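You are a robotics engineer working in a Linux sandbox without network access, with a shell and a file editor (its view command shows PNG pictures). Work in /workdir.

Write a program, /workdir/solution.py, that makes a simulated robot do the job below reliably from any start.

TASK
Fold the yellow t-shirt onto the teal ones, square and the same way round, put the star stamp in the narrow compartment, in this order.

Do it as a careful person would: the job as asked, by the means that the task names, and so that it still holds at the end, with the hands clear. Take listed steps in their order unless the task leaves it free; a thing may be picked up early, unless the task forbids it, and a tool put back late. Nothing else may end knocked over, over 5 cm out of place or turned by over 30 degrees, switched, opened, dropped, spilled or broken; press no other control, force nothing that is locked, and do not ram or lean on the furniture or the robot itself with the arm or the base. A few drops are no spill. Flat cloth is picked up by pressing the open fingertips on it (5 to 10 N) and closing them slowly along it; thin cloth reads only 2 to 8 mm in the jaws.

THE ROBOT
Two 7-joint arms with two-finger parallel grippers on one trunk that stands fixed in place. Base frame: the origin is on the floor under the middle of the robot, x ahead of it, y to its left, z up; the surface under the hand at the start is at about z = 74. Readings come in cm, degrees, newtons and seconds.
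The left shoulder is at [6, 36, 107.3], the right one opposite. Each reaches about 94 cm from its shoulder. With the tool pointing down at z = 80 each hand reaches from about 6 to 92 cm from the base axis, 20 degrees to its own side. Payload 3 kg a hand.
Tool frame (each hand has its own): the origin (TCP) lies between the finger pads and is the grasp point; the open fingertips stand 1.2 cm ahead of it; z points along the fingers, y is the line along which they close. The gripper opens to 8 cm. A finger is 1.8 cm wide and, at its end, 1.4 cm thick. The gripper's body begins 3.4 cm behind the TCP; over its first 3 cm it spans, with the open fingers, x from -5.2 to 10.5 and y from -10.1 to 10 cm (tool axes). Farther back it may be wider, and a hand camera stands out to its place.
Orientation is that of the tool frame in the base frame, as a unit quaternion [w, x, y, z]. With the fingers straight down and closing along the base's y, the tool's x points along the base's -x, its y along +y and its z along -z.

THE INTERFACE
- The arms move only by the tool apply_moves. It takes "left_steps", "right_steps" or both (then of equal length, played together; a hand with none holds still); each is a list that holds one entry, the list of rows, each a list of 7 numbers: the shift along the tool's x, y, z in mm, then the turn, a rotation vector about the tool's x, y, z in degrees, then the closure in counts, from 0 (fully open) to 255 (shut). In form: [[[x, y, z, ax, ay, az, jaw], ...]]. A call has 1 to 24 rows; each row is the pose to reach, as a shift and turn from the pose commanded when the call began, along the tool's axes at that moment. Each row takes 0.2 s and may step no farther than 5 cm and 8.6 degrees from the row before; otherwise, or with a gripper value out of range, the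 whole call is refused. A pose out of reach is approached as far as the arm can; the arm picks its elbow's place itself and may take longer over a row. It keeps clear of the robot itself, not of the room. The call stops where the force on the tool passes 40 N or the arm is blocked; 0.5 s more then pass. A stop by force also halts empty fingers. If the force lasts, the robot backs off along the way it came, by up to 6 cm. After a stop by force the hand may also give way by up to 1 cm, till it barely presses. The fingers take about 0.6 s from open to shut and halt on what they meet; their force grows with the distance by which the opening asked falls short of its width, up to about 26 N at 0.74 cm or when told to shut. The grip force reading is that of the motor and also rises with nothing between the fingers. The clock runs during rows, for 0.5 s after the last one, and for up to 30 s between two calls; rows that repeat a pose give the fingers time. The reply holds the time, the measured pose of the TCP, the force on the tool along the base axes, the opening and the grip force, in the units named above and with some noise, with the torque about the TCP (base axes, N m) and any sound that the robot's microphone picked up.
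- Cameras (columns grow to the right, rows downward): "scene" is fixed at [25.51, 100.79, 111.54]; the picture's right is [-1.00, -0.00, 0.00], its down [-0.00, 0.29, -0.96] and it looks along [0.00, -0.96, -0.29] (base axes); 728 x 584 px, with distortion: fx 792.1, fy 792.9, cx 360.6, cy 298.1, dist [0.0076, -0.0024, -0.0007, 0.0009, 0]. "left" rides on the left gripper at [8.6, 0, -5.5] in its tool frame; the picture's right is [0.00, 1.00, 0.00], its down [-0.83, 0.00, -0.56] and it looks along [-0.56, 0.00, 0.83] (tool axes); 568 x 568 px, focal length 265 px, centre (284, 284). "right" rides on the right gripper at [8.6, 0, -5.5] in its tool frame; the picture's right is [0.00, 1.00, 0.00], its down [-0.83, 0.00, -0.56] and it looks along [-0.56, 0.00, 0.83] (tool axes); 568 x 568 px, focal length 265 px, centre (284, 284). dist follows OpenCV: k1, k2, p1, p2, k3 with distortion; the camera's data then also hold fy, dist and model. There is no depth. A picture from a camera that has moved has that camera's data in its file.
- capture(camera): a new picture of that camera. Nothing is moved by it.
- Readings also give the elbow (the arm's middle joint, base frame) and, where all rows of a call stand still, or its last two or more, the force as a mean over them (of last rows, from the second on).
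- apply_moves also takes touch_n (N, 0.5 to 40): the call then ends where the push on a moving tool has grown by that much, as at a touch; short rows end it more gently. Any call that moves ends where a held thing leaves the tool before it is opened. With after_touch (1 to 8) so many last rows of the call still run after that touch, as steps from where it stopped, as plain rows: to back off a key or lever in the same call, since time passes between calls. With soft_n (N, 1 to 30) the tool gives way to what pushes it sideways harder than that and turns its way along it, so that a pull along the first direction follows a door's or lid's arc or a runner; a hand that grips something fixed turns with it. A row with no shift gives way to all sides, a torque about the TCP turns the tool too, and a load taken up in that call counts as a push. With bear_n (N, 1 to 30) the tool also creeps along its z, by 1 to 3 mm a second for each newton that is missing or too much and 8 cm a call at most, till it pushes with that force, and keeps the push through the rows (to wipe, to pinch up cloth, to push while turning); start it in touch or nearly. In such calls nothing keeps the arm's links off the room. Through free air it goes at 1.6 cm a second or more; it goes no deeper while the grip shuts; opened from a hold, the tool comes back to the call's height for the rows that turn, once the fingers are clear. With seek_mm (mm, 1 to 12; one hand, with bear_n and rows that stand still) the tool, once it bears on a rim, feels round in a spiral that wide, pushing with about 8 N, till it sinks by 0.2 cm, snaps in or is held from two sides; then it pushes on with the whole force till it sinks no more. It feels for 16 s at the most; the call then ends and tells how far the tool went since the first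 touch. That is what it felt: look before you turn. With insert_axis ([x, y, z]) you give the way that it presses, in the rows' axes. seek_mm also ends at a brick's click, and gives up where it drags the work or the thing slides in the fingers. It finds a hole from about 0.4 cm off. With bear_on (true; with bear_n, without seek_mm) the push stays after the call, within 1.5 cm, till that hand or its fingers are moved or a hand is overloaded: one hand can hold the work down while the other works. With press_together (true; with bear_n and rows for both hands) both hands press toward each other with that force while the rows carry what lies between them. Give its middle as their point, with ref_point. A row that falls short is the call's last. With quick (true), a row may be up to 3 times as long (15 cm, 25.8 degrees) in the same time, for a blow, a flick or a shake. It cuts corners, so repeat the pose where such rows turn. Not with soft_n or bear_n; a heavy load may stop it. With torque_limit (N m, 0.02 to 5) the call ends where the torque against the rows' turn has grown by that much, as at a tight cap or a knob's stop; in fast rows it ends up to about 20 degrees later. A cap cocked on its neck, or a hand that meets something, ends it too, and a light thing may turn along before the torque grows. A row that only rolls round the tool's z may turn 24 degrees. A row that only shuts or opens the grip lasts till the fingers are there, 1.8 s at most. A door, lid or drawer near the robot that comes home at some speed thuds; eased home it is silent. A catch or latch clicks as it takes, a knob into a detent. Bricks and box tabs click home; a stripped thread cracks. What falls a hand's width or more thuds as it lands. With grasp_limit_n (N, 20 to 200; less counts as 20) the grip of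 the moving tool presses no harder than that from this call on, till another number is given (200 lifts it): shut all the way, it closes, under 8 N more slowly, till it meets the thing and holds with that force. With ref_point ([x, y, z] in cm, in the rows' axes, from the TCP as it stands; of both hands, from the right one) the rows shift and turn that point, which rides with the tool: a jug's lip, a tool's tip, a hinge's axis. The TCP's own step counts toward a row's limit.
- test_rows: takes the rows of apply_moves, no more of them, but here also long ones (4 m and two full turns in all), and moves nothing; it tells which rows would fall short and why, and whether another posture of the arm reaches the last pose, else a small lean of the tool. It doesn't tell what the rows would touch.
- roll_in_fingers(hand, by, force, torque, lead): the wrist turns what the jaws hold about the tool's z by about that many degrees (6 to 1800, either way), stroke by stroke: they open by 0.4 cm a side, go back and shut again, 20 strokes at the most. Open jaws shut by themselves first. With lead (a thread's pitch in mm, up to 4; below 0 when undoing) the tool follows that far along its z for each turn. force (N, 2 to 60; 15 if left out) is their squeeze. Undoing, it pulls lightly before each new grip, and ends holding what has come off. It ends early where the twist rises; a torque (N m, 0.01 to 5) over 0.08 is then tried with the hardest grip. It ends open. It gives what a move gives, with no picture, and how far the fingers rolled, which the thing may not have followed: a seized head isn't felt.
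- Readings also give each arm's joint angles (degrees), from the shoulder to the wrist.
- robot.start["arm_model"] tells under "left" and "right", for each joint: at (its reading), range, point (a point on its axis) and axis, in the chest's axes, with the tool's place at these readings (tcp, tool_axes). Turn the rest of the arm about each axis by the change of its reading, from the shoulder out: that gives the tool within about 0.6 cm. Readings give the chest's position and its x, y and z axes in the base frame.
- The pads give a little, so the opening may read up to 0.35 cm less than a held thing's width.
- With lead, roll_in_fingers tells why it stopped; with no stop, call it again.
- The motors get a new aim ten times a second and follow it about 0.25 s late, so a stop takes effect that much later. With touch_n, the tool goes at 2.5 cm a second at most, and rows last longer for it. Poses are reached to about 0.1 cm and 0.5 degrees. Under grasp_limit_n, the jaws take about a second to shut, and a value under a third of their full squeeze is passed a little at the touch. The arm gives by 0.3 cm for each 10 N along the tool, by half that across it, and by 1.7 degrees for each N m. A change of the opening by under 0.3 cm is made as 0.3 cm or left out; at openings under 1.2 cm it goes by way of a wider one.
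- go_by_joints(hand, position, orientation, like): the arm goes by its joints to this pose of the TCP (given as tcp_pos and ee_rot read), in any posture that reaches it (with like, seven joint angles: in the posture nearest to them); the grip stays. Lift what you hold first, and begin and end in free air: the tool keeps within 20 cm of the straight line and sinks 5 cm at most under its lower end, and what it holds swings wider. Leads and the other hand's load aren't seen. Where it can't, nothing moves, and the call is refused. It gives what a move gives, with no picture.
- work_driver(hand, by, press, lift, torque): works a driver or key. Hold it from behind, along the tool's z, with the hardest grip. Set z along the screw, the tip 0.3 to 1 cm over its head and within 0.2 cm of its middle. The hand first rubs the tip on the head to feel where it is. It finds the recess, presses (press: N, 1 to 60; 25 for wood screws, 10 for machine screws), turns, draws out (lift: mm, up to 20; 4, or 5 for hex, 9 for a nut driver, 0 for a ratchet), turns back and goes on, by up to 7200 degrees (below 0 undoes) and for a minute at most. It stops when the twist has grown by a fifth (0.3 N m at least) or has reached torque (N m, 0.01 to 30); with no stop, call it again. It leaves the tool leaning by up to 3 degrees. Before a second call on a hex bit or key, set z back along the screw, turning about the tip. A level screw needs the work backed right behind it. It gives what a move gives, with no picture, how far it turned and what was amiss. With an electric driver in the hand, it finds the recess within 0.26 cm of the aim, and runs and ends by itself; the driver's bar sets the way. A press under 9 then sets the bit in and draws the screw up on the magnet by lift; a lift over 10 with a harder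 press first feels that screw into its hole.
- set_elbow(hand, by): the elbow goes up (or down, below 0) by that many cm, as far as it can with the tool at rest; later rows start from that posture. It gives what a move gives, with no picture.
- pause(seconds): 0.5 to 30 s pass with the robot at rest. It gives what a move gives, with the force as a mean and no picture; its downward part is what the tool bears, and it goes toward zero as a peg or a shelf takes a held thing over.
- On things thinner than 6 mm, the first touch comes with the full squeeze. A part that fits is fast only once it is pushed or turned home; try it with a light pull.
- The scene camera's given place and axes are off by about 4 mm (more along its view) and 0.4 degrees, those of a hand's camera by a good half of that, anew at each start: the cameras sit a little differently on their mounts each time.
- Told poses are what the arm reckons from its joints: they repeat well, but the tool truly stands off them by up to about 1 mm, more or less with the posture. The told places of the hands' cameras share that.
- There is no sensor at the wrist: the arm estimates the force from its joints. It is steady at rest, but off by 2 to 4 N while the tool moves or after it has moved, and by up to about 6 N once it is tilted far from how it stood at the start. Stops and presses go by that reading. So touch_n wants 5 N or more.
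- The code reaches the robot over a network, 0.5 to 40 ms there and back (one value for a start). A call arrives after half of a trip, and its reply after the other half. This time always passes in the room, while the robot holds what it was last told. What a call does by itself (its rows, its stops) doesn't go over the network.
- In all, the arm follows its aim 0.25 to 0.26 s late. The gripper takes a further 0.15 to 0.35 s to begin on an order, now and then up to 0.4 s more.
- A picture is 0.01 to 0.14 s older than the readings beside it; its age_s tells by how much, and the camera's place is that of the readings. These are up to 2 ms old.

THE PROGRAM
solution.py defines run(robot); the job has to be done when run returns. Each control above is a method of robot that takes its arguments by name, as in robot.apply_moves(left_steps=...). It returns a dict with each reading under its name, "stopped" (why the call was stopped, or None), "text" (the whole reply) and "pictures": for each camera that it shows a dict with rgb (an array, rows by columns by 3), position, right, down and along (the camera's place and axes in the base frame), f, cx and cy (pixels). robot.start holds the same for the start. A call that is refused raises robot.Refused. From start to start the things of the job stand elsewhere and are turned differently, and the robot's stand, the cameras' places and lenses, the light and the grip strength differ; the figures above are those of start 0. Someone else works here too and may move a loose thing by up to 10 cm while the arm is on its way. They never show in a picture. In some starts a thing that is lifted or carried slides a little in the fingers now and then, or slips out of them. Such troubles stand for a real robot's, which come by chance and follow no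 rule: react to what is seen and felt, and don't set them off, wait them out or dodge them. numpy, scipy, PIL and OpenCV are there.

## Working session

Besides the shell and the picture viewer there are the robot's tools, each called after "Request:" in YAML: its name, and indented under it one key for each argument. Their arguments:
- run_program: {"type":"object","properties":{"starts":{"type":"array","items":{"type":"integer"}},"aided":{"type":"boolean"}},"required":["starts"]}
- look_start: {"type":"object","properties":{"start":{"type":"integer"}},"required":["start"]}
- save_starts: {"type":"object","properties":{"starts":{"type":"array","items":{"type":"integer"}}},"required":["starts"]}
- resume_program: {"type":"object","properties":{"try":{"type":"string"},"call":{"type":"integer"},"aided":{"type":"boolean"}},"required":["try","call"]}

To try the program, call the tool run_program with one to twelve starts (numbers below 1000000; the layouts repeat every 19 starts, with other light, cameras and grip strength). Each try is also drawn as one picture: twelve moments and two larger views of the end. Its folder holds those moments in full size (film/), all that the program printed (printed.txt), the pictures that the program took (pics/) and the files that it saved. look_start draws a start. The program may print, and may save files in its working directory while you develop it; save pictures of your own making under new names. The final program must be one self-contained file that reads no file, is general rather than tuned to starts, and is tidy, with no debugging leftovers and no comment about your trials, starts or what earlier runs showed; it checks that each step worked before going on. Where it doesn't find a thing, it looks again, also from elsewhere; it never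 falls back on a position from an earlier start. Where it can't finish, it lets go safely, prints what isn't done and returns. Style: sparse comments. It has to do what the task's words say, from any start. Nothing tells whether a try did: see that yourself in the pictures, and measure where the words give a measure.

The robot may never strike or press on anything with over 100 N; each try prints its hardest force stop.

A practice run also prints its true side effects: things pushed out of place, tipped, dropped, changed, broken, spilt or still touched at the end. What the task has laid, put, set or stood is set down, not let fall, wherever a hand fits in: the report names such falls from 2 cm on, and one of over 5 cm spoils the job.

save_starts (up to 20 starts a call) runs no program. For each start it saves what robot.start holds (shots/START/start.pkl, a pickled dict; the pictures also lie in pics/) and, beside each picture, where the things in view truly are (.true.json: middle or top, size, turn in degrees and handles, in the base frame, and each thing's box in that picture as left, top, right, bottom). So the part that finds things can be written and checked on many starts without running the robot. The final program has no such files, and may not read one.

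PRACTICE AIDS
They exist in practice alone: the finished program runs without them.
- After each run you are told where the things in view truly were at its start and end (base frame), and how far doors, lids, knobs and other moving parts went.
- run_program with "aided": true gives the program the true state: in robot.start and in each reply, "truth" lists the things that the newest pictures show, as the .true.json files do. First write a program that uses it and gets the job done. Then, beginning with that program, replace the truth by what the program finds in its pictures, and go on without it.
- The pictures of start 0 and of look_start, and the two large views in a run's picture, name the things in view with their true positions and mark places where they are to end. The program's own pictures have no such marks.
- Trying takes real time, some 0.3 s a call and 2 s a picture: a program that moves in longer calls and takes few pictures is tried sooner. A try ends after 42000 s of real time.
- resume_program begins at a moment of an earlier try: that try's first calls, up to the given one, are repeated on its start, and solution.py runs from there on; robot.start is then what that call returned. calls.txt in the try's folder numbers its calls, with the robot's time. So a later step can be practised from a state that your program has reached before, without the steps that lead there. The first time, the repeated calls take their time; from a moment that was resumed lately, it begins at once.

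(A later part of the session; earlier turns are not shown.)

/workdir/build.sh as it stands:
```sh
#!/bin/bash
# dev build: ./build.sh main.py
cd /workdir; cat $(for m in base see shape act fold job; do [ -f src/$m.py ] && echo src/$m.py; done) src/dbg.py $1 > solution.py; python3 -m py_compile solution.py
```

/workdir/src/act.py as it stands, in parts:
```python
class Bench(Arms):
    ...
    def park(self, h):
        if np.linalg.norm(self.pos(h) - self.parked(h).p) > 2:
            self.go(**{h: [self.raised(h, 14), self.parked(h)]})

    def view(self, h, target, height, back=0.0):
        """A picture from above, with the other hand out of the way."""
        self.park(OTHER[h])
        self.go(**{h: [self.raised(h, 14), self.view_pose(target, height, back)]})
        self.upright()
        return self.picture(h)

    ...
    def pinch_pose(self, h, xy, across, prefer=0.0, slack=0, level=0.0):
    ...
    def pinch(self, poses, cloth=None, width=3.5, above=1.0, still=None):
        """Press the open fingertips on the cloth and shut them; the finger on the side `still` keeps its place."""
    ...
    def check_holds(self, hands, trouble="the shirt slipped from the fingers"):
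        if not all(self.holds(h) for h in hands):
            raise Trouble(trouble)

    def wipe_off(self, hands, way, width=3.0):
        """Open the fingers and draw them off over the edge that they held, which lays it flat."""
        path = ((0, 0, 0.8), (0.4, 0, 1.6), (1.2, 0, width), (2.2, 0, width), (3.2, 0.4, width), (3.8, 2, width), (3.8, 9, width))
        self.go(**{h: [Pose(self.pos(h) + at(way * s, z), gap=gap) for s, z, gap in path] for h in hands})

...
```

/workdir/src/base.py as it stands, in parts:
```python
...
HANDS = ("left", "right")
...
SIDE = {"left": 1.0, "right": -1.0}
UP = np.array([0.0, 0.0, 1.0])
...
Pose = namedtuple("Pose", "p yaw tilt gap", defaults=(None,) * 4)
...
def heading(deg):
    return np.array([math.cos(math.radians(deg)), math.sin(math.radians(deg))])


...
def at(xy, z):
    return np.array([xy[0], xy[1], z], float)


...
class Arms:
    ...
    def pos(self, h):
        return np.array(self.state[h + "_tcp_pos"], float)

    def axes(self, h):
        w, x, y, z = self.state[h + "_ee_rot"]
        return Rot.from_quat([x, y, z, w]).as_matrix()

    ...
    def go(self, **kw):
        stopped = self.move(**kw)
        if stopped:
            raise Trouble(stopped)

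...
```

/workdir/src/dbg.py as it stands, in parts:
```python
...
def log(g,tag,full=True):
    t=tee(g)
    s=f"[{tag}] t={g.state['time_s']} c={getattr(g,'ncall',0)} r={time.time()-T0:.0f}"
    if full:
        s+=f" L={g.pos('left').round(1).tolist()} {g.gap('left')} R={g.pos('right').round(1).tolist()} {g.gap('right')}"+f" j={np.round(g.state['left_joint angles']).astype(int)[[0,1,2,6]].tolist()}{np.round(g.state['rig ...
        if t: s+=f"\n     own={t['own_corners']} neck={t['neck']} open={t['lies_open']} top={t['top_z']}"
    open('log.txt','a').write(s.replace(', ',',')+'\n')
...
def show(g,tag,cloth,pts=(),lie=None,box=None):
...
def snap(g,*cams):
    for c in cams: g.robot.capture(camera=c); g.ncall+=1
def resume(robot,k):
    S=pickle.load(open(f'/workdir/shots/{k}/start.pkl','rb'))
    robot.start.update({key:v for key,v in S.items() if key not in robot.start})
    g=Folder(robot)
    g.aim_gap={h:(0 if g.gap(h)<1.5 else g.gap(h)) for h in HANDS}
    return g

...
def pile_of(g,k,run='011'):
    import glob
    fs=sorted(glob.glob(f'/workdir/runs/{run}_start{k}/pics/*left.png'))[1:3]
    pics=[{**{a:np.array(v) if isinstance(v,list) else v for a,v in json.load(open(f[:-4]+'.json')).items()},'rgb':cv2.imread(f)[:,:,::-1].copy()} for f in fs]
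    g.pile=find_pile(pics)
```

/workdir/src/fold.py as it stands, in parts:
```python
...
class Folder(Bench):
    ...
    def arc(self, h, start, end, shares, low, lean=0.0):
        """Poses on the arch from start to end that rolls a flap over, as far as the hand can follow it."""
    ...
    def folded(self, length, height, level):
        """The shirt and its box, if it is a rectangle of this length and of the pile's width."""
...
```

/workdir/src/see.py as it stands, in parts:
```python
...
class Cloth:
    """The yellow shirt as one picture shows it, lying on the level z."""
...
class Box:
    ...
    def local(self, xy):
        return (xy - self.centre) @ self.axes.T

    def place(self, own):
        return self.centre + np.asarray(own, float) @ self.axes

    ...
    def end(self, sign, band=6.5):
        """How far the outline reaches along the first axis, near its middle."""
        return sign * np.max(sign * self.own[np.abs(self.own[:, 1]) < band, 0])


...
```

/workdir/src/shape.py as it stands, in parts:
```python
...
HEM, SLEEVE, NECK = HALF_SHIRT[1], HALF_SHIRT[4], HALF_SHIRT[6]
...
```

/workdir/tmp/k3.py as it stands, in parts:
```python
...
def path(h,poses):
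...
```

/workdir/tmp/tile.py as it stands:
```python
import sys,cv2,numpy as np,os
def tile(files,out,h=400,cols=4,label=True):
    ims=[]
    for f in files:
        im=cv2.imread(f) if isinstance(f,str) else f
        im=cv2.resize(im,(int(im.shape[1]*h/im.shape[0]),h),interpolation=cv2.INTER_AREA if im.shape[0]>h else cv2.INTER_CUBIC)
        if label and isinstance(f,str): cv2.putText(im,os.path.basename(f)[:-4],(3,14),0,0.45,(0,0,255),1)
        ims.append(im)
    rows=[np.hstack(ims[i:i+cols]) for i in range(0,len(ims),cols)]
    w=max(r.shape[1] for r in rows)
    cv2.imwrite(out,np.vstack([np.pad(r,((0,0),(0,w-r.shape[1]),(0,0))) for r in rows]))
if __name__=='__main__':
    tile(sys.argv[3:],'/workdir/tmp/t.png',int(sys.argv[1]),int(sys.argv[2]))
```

View /workdir/tmp/t.png

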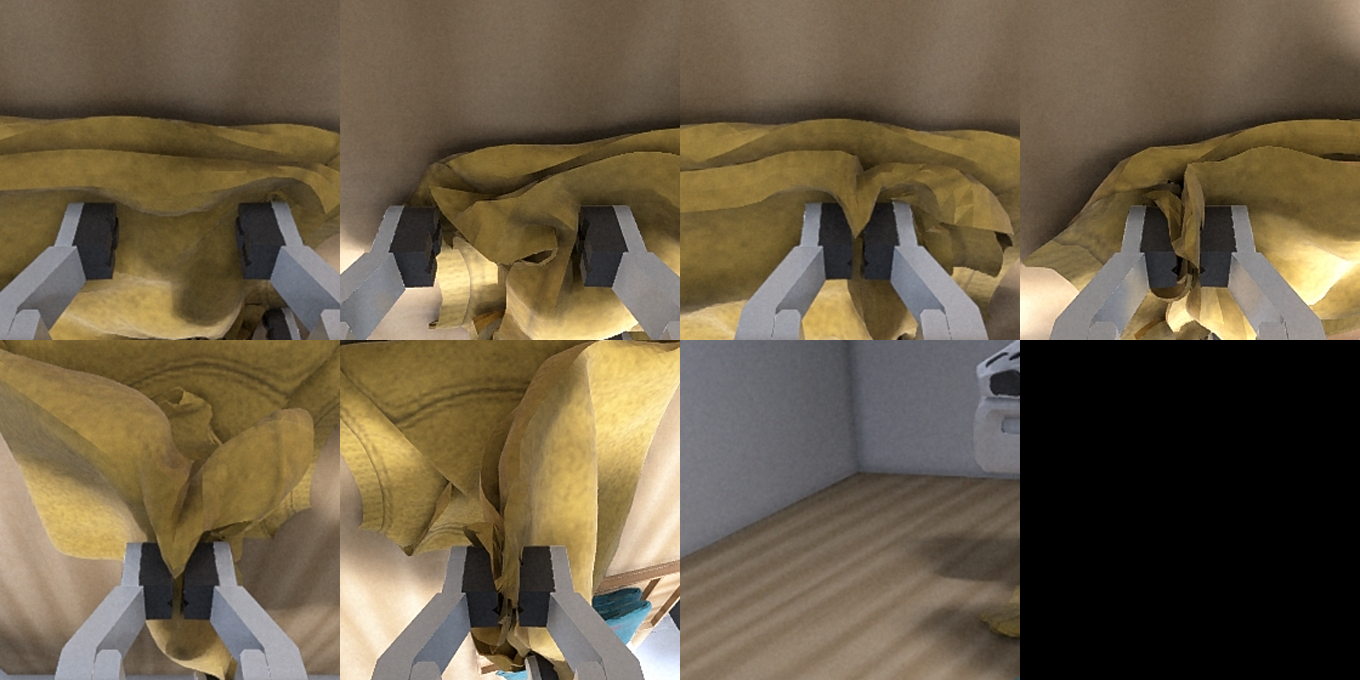

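```bash
cd /workdir; cat > tmp/e14.py <<'E'


def run(robot):
    g = resume(robot,3); g.near,g.wall=24.6,-69.4; pile_of(g,3); g.turn={'left':-90,'right':90}
    self=g; pile=g.pile
    try:
        held = {h: pile.local(self.pos(h)[:2]) for h in HANDS}
        far = pile.end(1) + 0.3
        log(g, f"far {pile.place([far,0])} {held}")
        foot, radius, top = far - 2.0, 18.8, pile.top + 1.2
        def pose(h, x, z): return Pose(at(pile.place([x, SIDE[h] * 7.5]), z + 1.2), tilt=[0, 0])
        self.go(**{h: [pose(h, foot + 5.5, top + 25), pose(h, foot + 5.5, top + 18.0)] for h in HANDS}, step=2.0, hold=2)
        log(self, "touch"); snap(self, "scene")
        for angles in ((80, 90, 100, 110), (120, 130, 140), (150, 160, 168, 176)):
            self.go(**{h: [pose(h, foot + radius * math.cos(math.radians(a)), top + radius * math.sin(math.radians(a))) for a in angles] for h in HANDS}, step=2.0)
            log(self, "arc"); snap(self, "scene")
        self.wipe_off(HANDS, -pile.axes[0])
        self.park('left'); snap(g,'scene')
        cloth=Cloth(g.view('left',g.pile.centre,34),g.pile.top+0.8); show(g,'end',cloth,box=g.pile); log(g,'end')
    except Trouble as e:
        log(g, "TROUBLE " + str(e)); print("TROUBLE", e)
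E
./build.sh tmp/e14.py
cat > tmp/v3.py <<'E'
import sys,glob,cv2; sys.path.insert(0,'tmp')
from tile import tile
d=sorted(glob.glob('runs/*'))[-1]+'/' if sys.argv[1]=='last' else f'runs/{sys.argv[1]}/'
p=sorted(glob.glob(d+'pics/*.png'))
sc=[cv2.imread(f)[150:490,0:340] for f in p if 'scene' in f and '000_' not in f]
e=[cv2.imread(f)[85:275,85:275] for f in sorted(glob.glob(d+'v*.png'))]
tile(sc+e,'tmp/t.png',340,int(sys.argv[2]) if len(sys.argv)>2 else 3)
E
```

```text
(no output)
```

Request:
resume_program:
  try: "019_start3"
  call: 108
  aided: true

```text
start 3: the program ran to its end; ended at 279 s after 15 calls; force stops 0; side effects: none; picture: runs/021_start3/film.png
truly, at the start (base frame, cm): yellow t-shirt middle [63.2, -49.6, 76.2], its own corners (two of the hem, then the upper outer ends) [[58.2, -52.0, 74.3], [63.6, -49.0, 74.2], [66.6, -55.7, 74.1], [58.6, -38.2, 74.2]], the middle of its top edge [67.7, -46.0, 74.2], 22% lying open; star stamp middle [32.0, 45.9, 77.1], turned -84.0 degrees; narrow compartment top [31.7, 24.3, 74.5], turned -91.0 degrees; folded teal t-shirt middle [47.6, 23.9, 77.6], turned -90.0 degrees; folded teal t-shirt middle [48.3, 23.9, 75.5], turned -91.0 degrees; shirt tray middle [44.5, 24.1, 74.8], turned -91.0 degrees
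truly, at the end (base frame, cm): yellow t-shirt middle [42.7, 24.5, 79.2], its own corners (two of the hem, then the upper outer ends) [[46.6, 35.7, 75.7], [49.0, 13.5, 78.3], [48.6, 26.6, 79.2], [45.6, 22.6, 79.2]], the middle of its top edge [56.8, 26.8, 78.8], 35% lying open; star stamp middle [32.0, 45.9, 77.1], turned -84.0 degrees; narrow compartment top [31.7, 24.3, 74.5], turned -91.0 degrees; folded teal t-shirt middle [47.6, 23.9, 77.6], turned -90.0 degrees; folded teal t-shirt middle [48.3, 23.9, 75.5], turned -91.0 degrees; shirt tray middle [44.5, 24.1, 74.8], turned -91.0 degrees
```

```bash
cd /workdir && cat runs/021_start3/log.txt | cut -c1-220 && python3 tmp/v3.py last 3
```

```text
[far [58.73059683 24.30892856] {'left': array([13.01987744, 7.46408103]),'right': array([13.05317034,-7.55721357])}] t=253.1 c=0 r=482 L=[60.2,31.8,105.0] 0.42 R=[60.4,16.8,104.9] 0.59 j=[-79,8,86,-78][23,50,40,-35]
     own=[[58.2,34.1,85.1],[59.1,15.6,84.9],[60.8,27.1,88.1],[58.8,20.4,89.8]] neck=[61.0,25.0,81.4] open=0.09 top=104.9
[touch] t=255.3 c=1 r=503 L=[62.2,31.8,97.9] 0.42 R=[62.4,16.9,97.8] 0.59 j=[-59,21,67,-68][23,55,37,-36]
     own=[[60.1,34.2,78.1],[61.2,15.5,77.9],[62.7,27.1,81.0],[60.6,20.5,82.7]] neck=[62.0,24.9,74.7] open=0.1 top=97.9
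[arc] t=257.6 c=3 r=530 L=[50.3,31.8,97.6] 0.42 R=[50.4,16.7,97.6] 0.59 j=[-109,22,115,-64][15,38,44,-24]
     own=[[48.6,34.1,77.7],[53.4,15.5,79.0],[51.1,26.5,80.6],[47.9,22.4,81.1]] neck=[59.9,25.2,76.6] open=0.19 top=97.6
[arc] t=259.4 c=5 r=555 L=[42.2,31.6,92.0] 0.42 R=[42.3,16.6,92.0] 0.59 j=[-120,27,121,-56][15,34,45,-17]
     own=[[48.0,35.7,75.7],[49.9,14.1,78.8],[49.5,26.2,79.1],[46.3,22.5,79.2]] neck=[59.0,25.4,78.8] open=0.28 top=92.0
[arc] t=261.8 c=7 r=593 L=[38.0,31.5,81.3] 0.42 R=[38.1,16.7,81.4] 0.61 j=[-59,5,60,-63][22,42,38,-8]
     own=[[47.8,35.9,75.7],[49.5,13.5,78.0],[49.5,26.2,79.0],[46.3,22.5,79.2]] neck=[58.4,25.8,78.8] open=0.35 top=82.5
[upright left [-111.5,-9.0,122.5,120.6,10.9,72.4,5.5] -> [4.1,4.8,8.7,121.1,3.2,71.0,11.9]] t=279.1 c=14 r=639
[end] t=279.1 c=15 r=640 L=[53.8,24.1,100.0] 8.0 R=[60.0,-45.8,96.0] 8.0 j=[4,5,9,12][-36,9,26,-6]
     own=[[46.6,35.7,75.7],[49.0,13.5,78.3],[48.6,26.6,79.2],[45.6,22.6,79.2]] neck=[56.8,26.8,78.8] open=0.35 top=81.3
```

View /workdir/tmp/t.png

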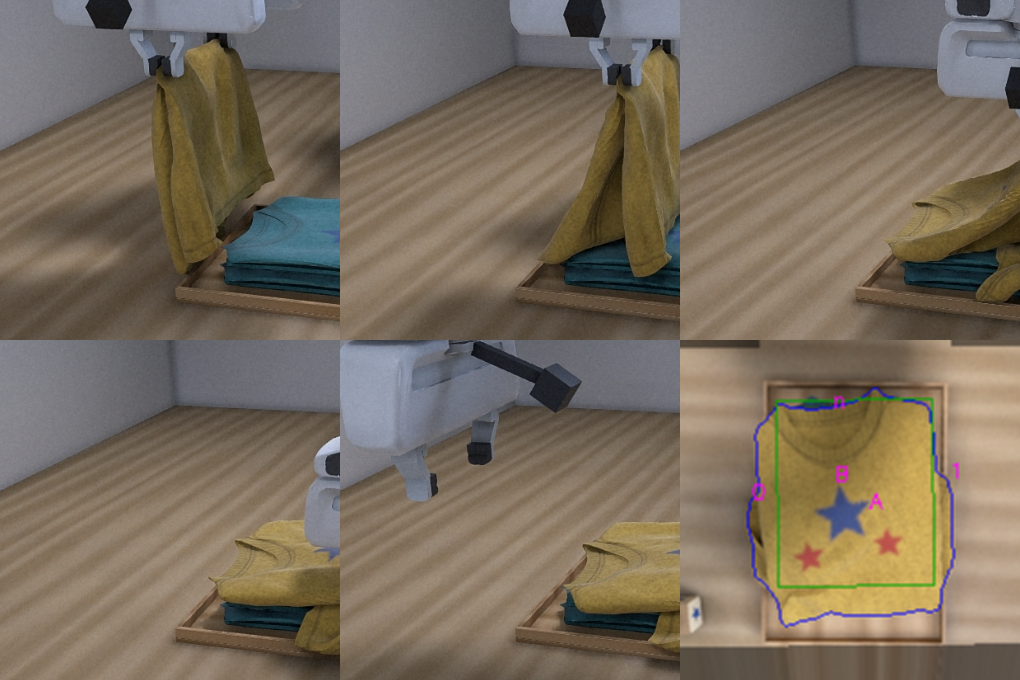

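```bash
cd /workdir; cat > tmp/e15.py <<'E'


def test(self, settings):
    cloth, packet = self.folded(self.pile_length, 36, 0.8)
    along, end = packet.axes[0], packet.end(1)
    for h in HANDS:
        back, angle, bite, width, tilt = settings[h]
        side = np.median(packet.own[(np.abs(packet.own[:, 0] - end + back + 1) < 1.5) & (SIDE[h] * packet.own[:, 1] > 0), 1])
        out = heading(packet.turn + SIDE[h] * angle)
        q = self.pinch_pose(h, packet.place([end - back, side]) - (bite - width / 2) * out, out, packet.turn, level=0.3)
        log(self, f"{h} side {side:.1f} {q}", False)
        self.pinch({h: q._replace(tilt=q.tilt - tilt * out)}, width=width, above=2.0, still=-out)
        snap(self, h)
        self.go(**{h: Pose(self.pos(h) + 1.0 * UP, packet.turn - 85 * SIDE[h], -10 * SIDE[h] * packet.axes[1])})
    self.go(**{h: Pose(self.pos(h) + at(-3 * along, 11)) for h in HANDS}, step=3, hold=2)
    log(self, "lifted"); snap(self, 'left', 'right', 'scene')
    self.go(**{h: Pose(self.pos(h) + at(-8 * along, 14)) for h in HANDS}, step=3, hold=2)
    log(self, "lifted"); snap(self, 'left', 'right', 'scene')


def run(robot):
    g = resume(robot,3); g.near,g.wall=24.6,-69.4; pile_of(g,3); g.spot=np.array([57,-12.])
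    try:
        test(g, SETTINGS)
    except Trouble as e:
        log(g, "TROUBLE " + str(e)); print("TROUBLE", e)
SETTINGS = {"left": (4.6, 70, 2.8, 4.2, 8), "right": (4.6, 70, 2.8, 4.2, 8)}
E
./build.sh tmp/e15.py
cat > tmp/v2.py <<'E'
import sys,glob,cv2; sys.path.insert(0,'tmp')
from tile import tile
d=sorted(glob.glob('runs/*'))[-1]+'/' if sys.argv[1]=='last' else f'runs/{sys.argv[1]}/'
p=sorted(glob.glob(d+'pics/*.png'))[int(sys.argv[2]):]
tile([cv2.imread(f)[60:360,20:320] if 'scene' in f else cv2.imread(f)[130:470,114:454] for f in p],'tmp/t.png',330,int(sys.argv[3]))
E
```

```text
(no output)
```

Request:
resume_program:
  try: "014_start3"
  call: 84
  aided: true

```text
start 3: the program ran to its end; ended at 210 s after 6 calls; force stops 0; side effects: none; picture: runs/022_start3/film.png
truly, at the start (base frame, cm): yellow t-shirt middle [63.2, -49.6, 76.2], its own corners (two of the hem, then the upper outer ends) [[58.2, -52.0, 74.3], [63.6, -49.0, 74.2], [66.6, -55.7, 74.1], [58.6, -38.2, 74.2]], the middle of its top edge [67.7, -46.0, 74.2], 22% lying open; star stamp middle [32.0, 45.9, 77.1], turned -84.0 degrees; narrow compartment top [31.7, 24.3, 74.5], turned -91.0 degrees; folded teal t-shirt middle [47.6, 23.9, 77.6], turned -90.0 degrees; folded teal t-shirt middle [48.3, 23.9, 75.5], turned -91.0 degrees; shirt tray middle [44.5, 24.1, 74.8], turned -91.0 degrees
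truly, at the end (base frame, cm): yellow t-shirt middle [56.0, -11.8, 75.2], its own corners (two of the hem, then the upper outer ends) [[66.8, -17.4, 74.8], [66.3, -9.2, 75.2], [58.9, -16.3, 75.0], [58.5, -6.7, 75.4]], the middle of its top edge [67.6, -12.4, 74.2], 28% lying open; star stamp middle [32.0, 45.9, 77.1], turned -84.0 degrees; narrow compartment top [31.7, 24.3, 74.5], turned -91.0 degrees; folded teal t-shirt middle [47.6, 23.9, 77.6], turned -90.0 degrees; folded teal t-shirt middle [48.3, 23.9, 75.5], turned -91.0 degrees; shirt tray middle [44.5, 24.1, 74.8], turned -91.0 degrees
TROUBLE the left arm fell short
```

```bash
cd /workdir && tail -n +5 runs/022_start3/log.txt | cut -c1-220 && python3 tmp/v2.py last -8 4
```

```text
[left side 9.3 Pose(p=array([63.49157892,-3.62376562,75.7       ]),yaw=np.float64(-19.632295840533402),tilt=array([ 0.,-0.]),gap=None)] t=205.6 c=5 r=74
[SHORT ['left'] [array([63.,-4.,86.])] left hand out of reach,approached as far as the arm can: row 13 (row 13: the arm would meet the other arm; short by 4.1 cm and 2.0 degrees)] t=209.7 c=6 r=76
[STOP the left arm fell short] t=209.7 c=6 r=76
[TROUBLE the left arm fell short] t=209.7 c=6 r=76 L=[63.1,0.3,86.8] 4.19 R=[63.6,-12.0,102.2] 7.98 j=[21,36,11,10][21,26,-1,19]
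     own=[[66.8,-17.4,74.8],[66.3,-9.2,75.2],[58.9,-16.3,75.0],[58.5,-6.7,75.4]] neck=[67.6,-12.4,74.2] open=0.28 top=78.0
```

View /workdir/tmp/t.png

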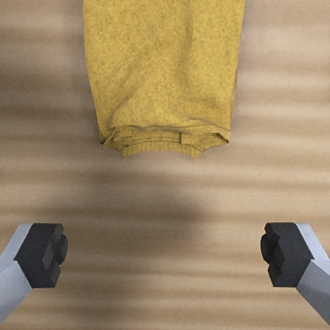

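```bash
cd /workdir && sed -i 's/    along, end = packet.axes\[0\], packet.end(1)\n    for h/XX/; s/^    for h in HANDS:$/    self.park("right")\n    for h in HANDS:/' tmp/e15.py && ./build.sh tmp/e15.py
```

```text
(no output)
```

Request:
resume_program:
  try: "014_start3"
  call: 84
  aided: true

```text
start 3: the program ran to its end; ended at 230 s after 16 calls; force stops 0; side effects: tee is still touched; picture: runs/023_start3/film.png
truly, at the start (base frame, cm): yellow t-shirt middle [63.2, -49.6, 76.2], its own corners (two of the hem, then the upper outer ends) [[58.2, -52.0, 74.3], [63.6, -49.0, 74.2], [66.6, -55.7, 74.1], [58.6, -38.2, 74.2]], the middle of its top edge [67.7, -46.0, 74.2], 22% lying open; star stamp middle [32.0, 45.9, 77.1], turned -84.0 degrees; narrow compartment top [31.7, 24.3, 74.5], turned -91.0 degrees; folded teal t-shirt middle [47.6, 23.9, 77.6], turned -90.0 degrees; folded teal t-shirt middle [48.3, 23.9, 75.5], turned -91.0 degrees; shirt tray middle [44.5, 24.1, 74.8], turned -91.0 degrees
truly, at the end (base frame, cm): yellow t-shirt middle [55.8, -9.6, 75.2], its own corners (two of the hem, then the upper outer ends) [[65.3, -16.1, 74.4], [62.0, -11.2, 75.3], [57.7, -14.3, 75.1], [59.0, -4.8, 75.1]], the middle of its top edge [65.8, -11.6, 74.2], 24% lying open; star stamp middle [32.0, 45.9, 77.1], turned -84.0 degrees; narrow compartment top [31.7, 24.3, 74.5], turned -91.0 degrees; folded teal t-shirt middle [47.6, 23.9, 77.6], turned -90.0 degrees; folded teal t-shirt middle [48.3, 23.9, 75.5], turned -91.0 degrees; shirt tray middle [44.5, 24.1, 74.8], turned -91.0 degrees
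TROUBLE the pinch caught no cloth
```

```bash
cd /workdir && tail -n +5 runs/023_start3/log.txt | cut -c1-220 && python3 tmp/v2.py last -8 4
```

```text
[left side 9.2 Pose(p=array([63.47050733,-3.62355296,75.7       ]),yaw=np.float64(-19.682361453832698),tilt=array([ 0.,-0.]),gap=None)] t=208.2 c=6 r=74
[touch left z=75.78 f=2.5] t=216.8 c=9 r=112
[pinched] t=219.3 c=10 r=145 L=[62.9,-5.6,75.9] 0.67 R=[59.9,-46.0,96.0] 7.98 j=[26,52,10,14][2,8,-13,-12]
     own=[[66.9,-17.0,74.7],[66.1,-10.0,74.8],[59.0,-16.1,75.1],[58.8,-6.8,75.2]] neck=[67.6,-12.0,74.2] open=0.26 top=77.6
[right side -9.2 Pose(p=array([ 63.56534712,-20.73062085, 75.7       ]),yaw=np.float64(20.317638546167302),tilt=array([0.,0.]),gap=None)] t=221.9 c=12 r=183
[touch right z=75.77 f=4.4] t=227.9 c=15 r=274
[pinched] t=230.5 c=16 r=310 L=[62.7,-5.6,76.5] 0.64 R=[63.0,-18.9,75.8] 0.0 j=[15,53,23,-43][12,38,4,-16]
     own=[[65.3,-16.1,74.4],[62.0,-11.2,75.3],[57.7,-14.3,75.1],[59.0,-4.8,75.1]] neck=[65.8,-11.6,74.2] open=0.24 top=78.4
[TROUBLE the pinch caught no cloth] t=230.5 c=16 r=310 L=[62.7,-5.6,76.5] 0.64 R=[63.0,-18.9,75.8] 0.0 j=[15,53,23,-43][12,38,4,-16]
     own=[[65.3,-16.1,74.4],[62.0,-11.2,75.3],[57.7,-14.3,75.1],[59.0,-4.8,75.1]] neck=[65.8,-11.6,74.2] open=0.24 top=78.4
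```

View /workdir/tmp/t.png

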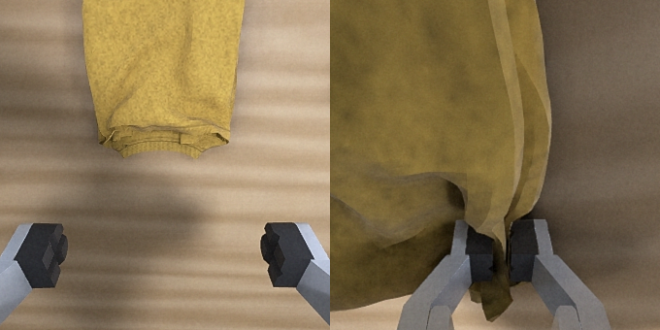

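```bash
cd /workdir; cat > tmp/e16.py <<'E'


def rim(box, axis, sign, at_other, band=0.9):
    near = (np.abs(box.own[:, 1 - axis] - at_other) < band) & (sign * box.own[:, axis] > 0)
    return float(np.median(box.own[near, axis]))


def fold_k(self):
    cloth, strip = self.folded(NECK[0], 45, 0.5)
    along, hem, neck = strip.axes[0], strip.end(-1), strip.end(1)
    poses = {}
    for h in HANDS:
        y = SIDE[h] * 7.6
        q = self.pinch_pose(h, strip.place([rim(strip, 0, 1, y) - 1.0, y]), along, strip.turn - 90 * SIDE[h], slack=15)
        log(self, f"{h} {rim(strip, 0, 1, y):.1f} {q}", False)
        poses[h] = q._replace(tilt=q.tilt - 2 * along)
    self.pinch(poses, cloth, width=4.0, still=-along)
    held = {h: strip.local(self.pos(h)[:2]) for h in HANDS}
    grip = np.mean([own[0] for own in held.values()])
    end = hem - 0.7 + neck - grip
    for shares in (np.linspace(0.1, 0.6, 6), np.linspace(0.7, 0.8, 2), np.linspace(0.9, 1, 2)):
        self.go(**{h: [q._replace(yaw=strip.turn - 90 * SIDE[h], tilt=[0, 0]) for q in self.arc(h, strip.place([grip, held[h][1]]), strip.place([end, held[h][1]]), shares, 3.0)] for h in HANDS}, step=3.5, hold=1)
        log(self, "arc"); snap(self, "scene")
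    self.wipe_off(HANDS, -along)
    self.spot = strip.place([hem + 11, 0])


def turn_round(self):
    cloth, packet = self.folded(self.pile_length - 0.8, 36, 1.0)
    along = packet.axes[0]
    pose = self.pinch_pose("right", packet.place([packet.end(1) - 0.9, 0]), heading(packet.turn + 15), packet.turn + 105)
    self.pinch({"right": pose}, cloth, above=2.0, still=-along)
    radius = 16.0
    pivot = self.pos("right")[:2] - radius * along
    pivot += along * max(0.0, max(self.near + 23, 56) - pivot[0])
    z = self.pos("right")[2] + 0.7
    turns = np.linspace(0, -178 - packet.turn, 13)
    self.go(right=[Pose(at(pivot + radius * heading(packet.turn + a), z), pose.yaw + a) for a in turns], step=3.0)
    log(self, "spun")
    self.wipe_off(["right"], heading(180))
    self.spot = pivot - 8 * heading(0)


def stack5(self):
    cloth, packet = self.folded(self.pile_length - 0.8, 36, 0.6)
    along = packet.axes[0]
    poses = {}
    for h in HANDS:
        y = SIDE[h] * 7.6
        q = self.pinch_pose(h, packet.place([rim(packet, 0, 1, y) - 1.2, y]), along, packet.turn - 90 * SIDE[h], level=0.3)
        poses[h] = q._replace(tilt=q.tilt - 7 * along)
    self.pinch(poses, cloth, width=4.2, above=2.0, still=-along)
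    held = {h: packet.local(self.pos(h)[:2]) for h in HANDS}
    grip = np.mean([own[0] for own in held.values()])
    hang = grip - packet.end(-1)
    for steps in (((0.0, 0.1), (0.1, 0.4)), ((0.4, 0.85), (0.5, 1.15), (0.5, 1.5))):
        self.go(**{h: [Pose(at(packet.place([grip - back * hang, held[h][1]]), self.table + 2 + up * hang), tilt=[0, 0])
                  for back, up in steps] for h in HANDS}, step=3.5, hold=2)
        log(self, "lifted"); snap(self, "scene")
    self.check_holds(HANDS)
    pile = self.pile
    foot = (pile.end(1) + pile.end(-1) - (packet.end(1) - packet.end(-1))) / 2
    self.go(**{h: Pose(at(pile.place([foot - 2.5, held[h][1]]), pile.top + hang + 7), pile.turn - 90 * SIDE[h]) for h in HANDS}, ease=True, hold=3)
    log(self, "over pile"); snap(self, "scene")
    self.check_holds(HANDS)
    for steps in (((-0.13, 0.88), (0.15, 0.86), (0.45, 0.66)), ((0.8, 0.28), (0.92, 0.08), (0.97, 0.02))):
        self.go(**{h: [Pose(at(pile.place([foot + ahead * hang, held[h][1]]), pile.top + 2.8 + up * hang), tilt=[0, 0])
                  for ahead, up in steps] for h in HANDS}, step=2.5, hold=1)
        log(self, "stacked"); snap(self, "scene")
    self.wipe_off(HANDS, pile.axes[0])


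def run(robot):
    g = resume(robot,3); g.near,g.wall=24.6,-69.4; pile_of(g,3); g.spot=np.array([57,-12.])
    try:
        fold_k(g)
        turn_round(g)
        stack5(g)
        cloth=Cloth(g.view('left',g.pile.centre,34),g.pile.top+1.5); show(g,'end',cloth,box=g.pile); snap(g,'scene'); log(g,'end')
    except Trouble as e:
        log(g, "TROUBLE " + str(e)); print("TROUBLE", e)
E
./build.sh tmp/e16.py
cat > tmp/v3.py <<'E'
import sys,glob,cv2; sys.path.insert(0,'tmp')
from tile import tile
d=sorted(glob.glob('runs/*'))[-1]+'/' if sys.argv[1]=='last' else f'runs/{sys.argv[1]}/'
p=sorted(glob.glob(d+'pics/*.png'))
sc=[cv2.imread(f)[70:470,20:420] for f in p if 'scene' in f and '000_' not in f]
e=[cv2.imread(f)[85:275,85:275] if 'box' in f and 0 else cv2.imread(f)[65:295,65:295] for f in sorted(glob.glob(d+'v*.png'))]
tile(e+sc,'tmp/t.png',int(sys.argv[3]) if len(sys.argv)>3 else 320,int(sys.argv[2]) if len(sys.argv)>2 else 3)
E
```

```text
(no output)
```

Request:
resume_program:
  try: "011_start3"
  call: 69
  aided: true

```text
start 3: the program ran to its end; ended at 270 s after 52 calls; force stops 0; side effects: none; picture: runs/024_start3/film.png
truly, at the start (base frame, cm): yellow t-shirt middle [63.2, -49.6, 76.2], its own corners (two of the hem, then the upper outer ends) [[58.2, -52.0, 74.3], [63.6, -49.0, 74.2], [66.6, -55.7, 74.1], [58.6, -38.2, 74.2]], the middle of its top edge [67.7, -46.0, 74.2], 22% lying open; star stamp middle [32.0, 45.9, 77.1], turned -84.0 degrees; narrow compartment top [31.7, 24.3, 74.5], turned -91.0 degrees; folded teal t-shirt middle [47.6, 23.9, 77.6], turned -90.0 degrees; folded teal t-shirt middle [48.3, 23.9, 75.5], turned -91.0 degrees; shirt tray middle [44.5, 24.1, 74.8], turned -91.0 degrees
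truly, at the end (base frame, cm): yellow t-shirt middle [46.7, 24.4, 79.8], its own corners (two of the hem, then the upper outer ends) [[55.5, 28.4, 80.2], [55.7, 20.9, 79.4], [48.7, 28.4, 80.8], [43.5, 30.7, 79.5]], the middle of its top edge [57.7, 24.7, 78.8], 28% lying open; star stamp middle [32.0, 45.9, 77.1], turned -84.0 degrees; narrow compartment top [31.7, 24.3, 74.5], turned -91.0 degrees; folded teal t-shirt middle [47.6, 23.9, 77.6], turned -90.0 degrees; folded teal t-shirt middle [48.3, 23.9, 75.5], turned -91.0 degrees; shirt tray middle [44.5, 24.1, 74.8], turned -91.0 degrees
```

```bash
cd /workdir && cat runs/024_start3/log.txt | cut -c1-200 && python3 tmp/v3.py last 5
```

```text
[box [ 56.1 -12.5] -1.6 [42.6 18.2] ends -21.8 22.3 bulge 0.9 dent 1.1] t=167.4 c=3 r=1004 L=[60.0,46.1,96.0] 8.0 R=[61.1,-12.0,111.5] 8.0 j=[-38,10,28,-6][34,18,-15,18]
     own=[[35.5,-14.8,75.6],[35.2,-8.2,75.3],[68.5,-17.1,75.2],[68.3,-7.4,75.6]] neck=[77.4,-13.2,74.2] open=0.53 top=76.7
[left 20.2 Pose(p=array([75.49726051,-5.46907718,75.4       ]),yaw=np.float64(-91.59430031867373),tilt=array([  5.69163314,-11.16267496]),gap=None)] t=167.4 c=3 r=1004
[right 20.7 Pose(p=array([ 75.52179902,-20.67564654, 75.4       ]),yaw=np.float64(88.40569968132627),tilt=array([0.,0.]),gap=None)] t=167.4 c=3 r=1004
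   (hover mismatch 0.0)
[touch left z=76.13 f=1.3] t=175.1 c=7 r=1033
[touch right z=75.65 f=1.8] t=177.1 c=8 r=1050
[pinched] t=179.7 c=9 r=1075 L=[73.8,-5.7,75.9] 0.3 R=[73.6,-20.6,75.6] 0.88 j=[9,73,35,-50][17,52,-4,-79]
     own=[[36.0,-15.5,75.6],[35.7,-7.9,75.3],[68.7,-17.2,75.2],[68.5,-7.7,75.7]] neck=[74.8,-13.5,75.3] open=0.5 top=76.7
[arc] t=183.5 c=10 r=1116 L=[50.5,-5.0,88.7] 0.3 R=[50.2,-19.9,88.9] 0.37 j=[-19,55,71,-13][24,5,-4,-69]
     own=[[36.0,-15.5,75.6],[35.7,-7.9,75.3],[50.8,-16.5,81.9],[49.8,-16.9,75.1]] neck=[51.2,-12.3,88.3] open=0.29 top=89.1
[arc] t=185.1 c=12 r=1133 L=[41.8,-4.8,84.7] 0.3 R=[41.4,-19.8,84.7] 0.37 j=[-20,53,70,-2][26,2,-2,-65]
     own=[[36.0,-15.5,75.6],[35.7,-7.9,75.3],[43.5,-16.2,78.7],[48.3,-17.4,74.9]] neck=[42.4,-12.1,84.2] open=0.27 top=84.9
[arc] t=186.7 c=14 r=1154 L=[38.4,-4.7,77.0] 0.3 R=[38.1,-19.6,77.0] 0.37 j=[-13,58,61,6][27,16,0,-62]
     own=[[36.4,-15.3,75.4],[35.7,-7.9,75.2],[41.8,-15.9,76.3],[48.2,-17.5,74.9]] neck=[39.4,-12.0,76.6] open=0.26 top=78.7
[upright left [-85.8,42.8,82.6,122.1,-49.7,62.6,22.8] -> [-10.5,8.2,0.1,125.8,-0.5,46.0,-10.1]] t=205.5 c=19 r=1261
[box [ 44.5 -11.8] -1.0 [19.9 18.9] ends -10.9 10.3 bulge 0.9 dent 0.9] t=205.5 c=20 r=1262 L=[59.9,46.0,96.0] 8.0 R=[51.7,-12.2,102.0] 7.95 j=[-10,8,0,-10][28,7,-3,21]
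     own=[[36.3,-14.9,75.5],[35.6,-8.0,74.9],[41.8,-15.9,76.5],[48.2,-17.4,74.9]] neck=[34.7,-11.1,75.1] open=0.26 top=79.6
   (hover mismatch 5.3)
[touch right z=75.77 f=1.8] t=213.6 c=24 r=1303
[pinched] t=216.1 c=25 r=1335 L=[59.9,46.0,96.0] 8.0 R=[52.5,-12.3,75.6] 0.69 j=[-10,8,0,-10][23,31,3,-73]
     own=[[36.5,-15.1,75.5],[35.7,-8.0,74.9],[42.0,-16.0,76.5],[48.2,-17.5,74.9]] neck=[34.8,-11.2,75.0] open=0.26 top=79.3
[spun] t=225.9 c=27 r=1464 L=[59.9,46.0,96.0] 8.0 R=[40.0,-12.8,76.3] 0.38 j=[-10,8,0,-10][67,24,-24,73]
     own=[[56.7,-9.2,75.5],[57.8,-17.0,74.9],[51.0,-9.1,76.4],[44.6,-7.9,74.9]] neck=[58.6,-13.1,75.2] open=0.26 top=79.0
[upright right [68.9,16.0,-49.0,109.4,17.9,78.1,12.5] -> [13.4,11.1,10.9,109.8,5.1,76.0,22.3]] t=233.6 c=30 r=1489
[box [ 48.6 -13.6] 1.5 [20.4 19.2] ends -10.9 10.9 bulge 0.7 dent 0.9] t=233.6 c=31 r=1490 L=[59.9,46.0,96.0] 8.0 R=[54.4,-12.4,102.0] 8.0 j=[-10,8,0,-10][13,11,11,22]
     own=[[56.7,-9.2,75.5],[57.8,-17.0,74.9],[51.1,-9.0,76.4],[44.6,-7.9,74.9]] neck=[58.6,-13.1,75.1] open=0.27 top=78.8
   (hover mismatch 6.8)
[touch left z=75.87 f=0.1] t=241.5 c=35 r=1529
[touch right z=75.76 f=3.3] t=244.5 c=36 r=1560
[pinched] t=247.1 c=37 r=1598 L=[54.8,-5.9,76.0] 0.8 R=[55.6,-21.0,75.9] 0.62 j=[21,48,21,-40][3,32,12,-69]
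     own=[[54.8,-9.3,75.6],[57.5,-17.3,75.1],[51.0,-9.1,76.2],[44.6,-7.9,74.9]] neck=[57.3,-12.5,76.9] open=0.25 top=79.1
[lifted] t=248.6 c=38 r=1619 L=[53.1,-5.9,82.6] 0.67 R=[53.6,-21.1,82.7] 0.46 j=[22,36,20,-35][2,18,14,-68]
     own=[[52.8,-9.2,82.1],[55.5,-17.3,81.6],[50.3,-9.4,78.4],[45.0,-7.9,74.9]] neck=[55.3,-12.7,83.6] open=0.24 top=85.5
[lifted] t=251.0 c=40 r=1650 L=[46.3,-6.1,102.3] 0.67 R=[46.6,-21.2,102.3] 0.46 j=[18,10,29,-38][3,-17,17,-77]
     own=[[46.2,-9.5,101.8],[48.7,-17.6,101.9],[45.2,-10.3,95.4],[46.1,-7.5,89.5]] neck=[48.5,-12.9,103.3] open=0.1 top=104.8
[over pile] t=254.8 c=42 r=1693 L=[34.0,31.5,102.0] 0.67 R=[34.3,16.5,101.9] 0.46 j=[6,-48,3,-83][24,14,40,-22]
     own=[[33.9,28.2,101.5],[36.4,20.1,101.5],[32.9,27.4,95.0],[33.9,30.2,89.3]] neck=[36.2,24.8,103.0] open=0.1 top=104.5
[stacked] t=257.2 c=44 r=1724 L=[44.4,31.7,91.8] 0.67 R=[44.6,16.5,91.9] 0.46 j=[4,-12,2,-83][25,32,32,-24]
     own=[[44.2,28.4,91.3],[46.7,20.3,91.1],[41.8,28.0,85.2],[40.1,30.3,80.3]] neck=[46.5,24.9,92.9] open=0.19 top=94.4
[stacked] t=259.4 c=46 r=1760 L=[53.6,31.8,80.9] 0.77 R=[53.7,16.7,80.8] 0.48 j=[3,18,2,-84][28,51,25,-29]
     own=[[53.4,28.5,80.5],[55.0,20.7,79.8],[48.1,28.3,80.8],[42.7,30.6,79.5]] neck=[55.6,25.0,82.1] open=0.25 top=83.8
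[end] t=269.7 c=52 r=1810 L=[53.8,24.2,100.1] 7.98 R=[59.9,-46.1,95.7] 8.0 j=[11,5,2,11][-13,9,3,-10]
     own=[[55.5,28.4,80.2],[55.7,20.9,79.4],[48.7,28.4,80.8],[43.5,30.7,79.5]] neck=[57.7,24.7,78.8] open=0.28 top=82.6
```

View /workdir/tmp/t.png

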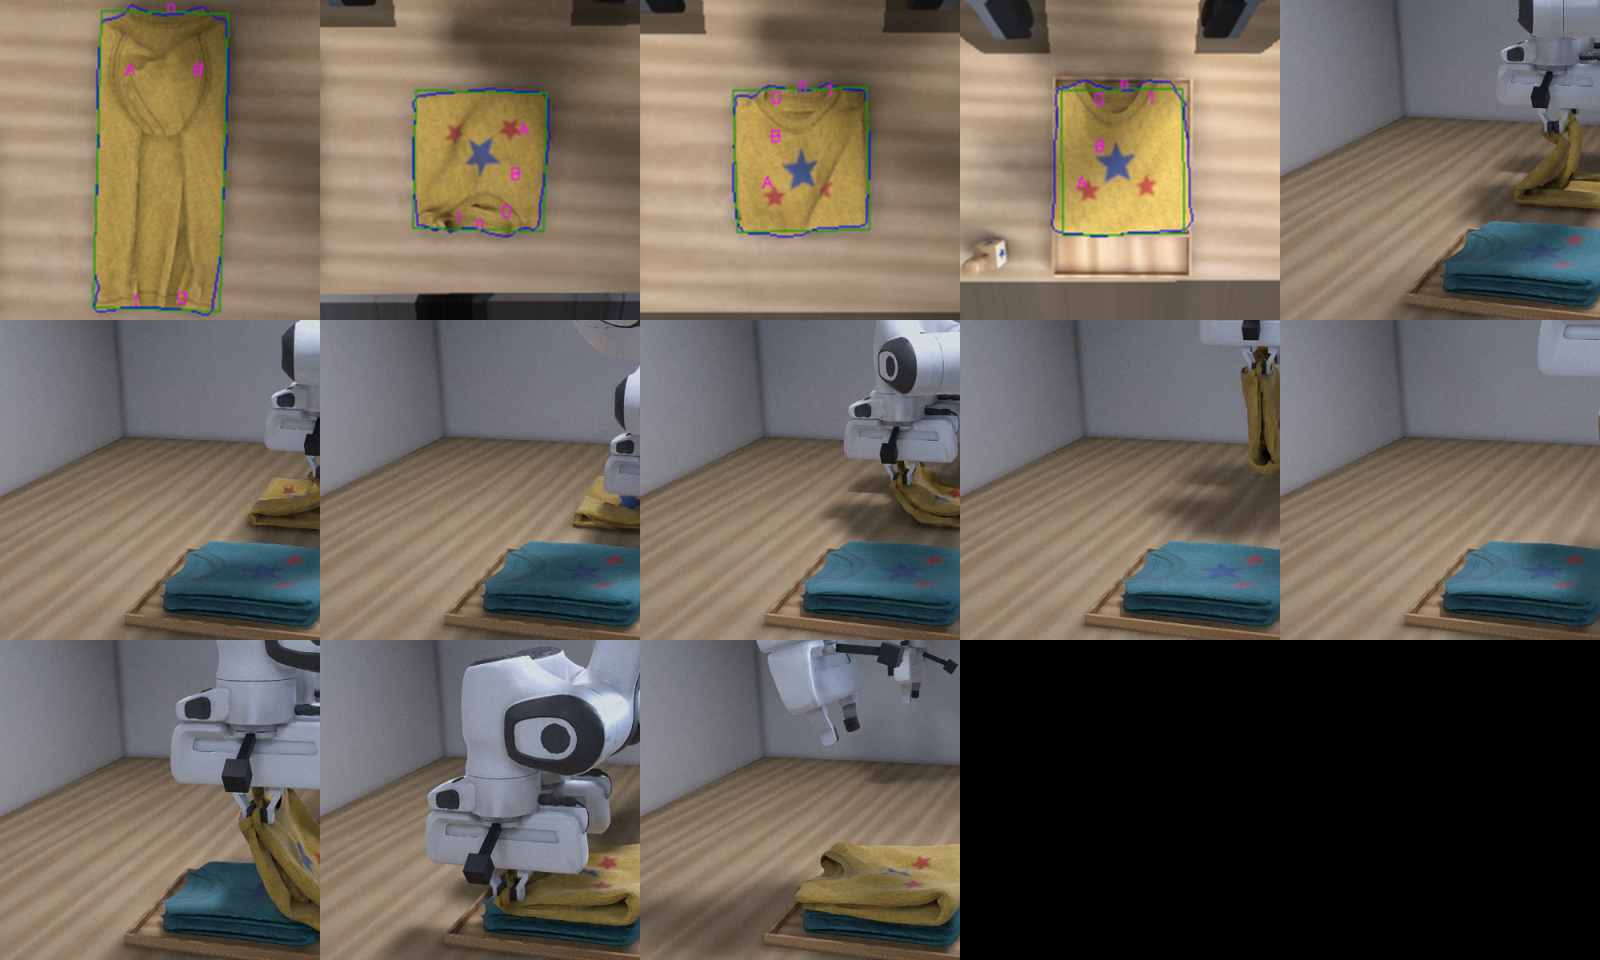

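```bash
cd /workdir; ls runs/024_start3/film; python3 - <<'E'
import cv2,glob,sys
sys.path.insert(0,'tmp')
from tile import tile
p=sorted(glob.glob('runs/024_start3/pics/*.png'))
print([x.split('/')[-1] for x in p])
f=sorted(glob.glob('runs/024_start3/film/*.png'))
l=[x for x in p if 'left' in x][-1]
ims=[cv2.imread(l)[30:330,134:434],cv2.imread(p[-1])[260:480,140:440]]+[cv2.imread(x) for x in f[-2:]]
tile(ims,'tmp/t.png',480,2)
E
```

```text
00_0s.png
01_24s.png
02_44s.png
03_73s.png
04_95s.png
05_123s.png
06_148s.png
07_184s.png
08_198s.png
09_247s.png
10_255s.png
11_270s.png
['092_right.png', '095_right.png', '098_left.png', '105_scene.png', '107_scene.png', '109_scene.png', '115_right.png', '118_right.png', '129_right.png', '131_left.png', '138_scene.png', '140_scene.png', '142_scene.png', '144_scene.png', '146_scene.png', '150_left.png', '151_scene.png']
```

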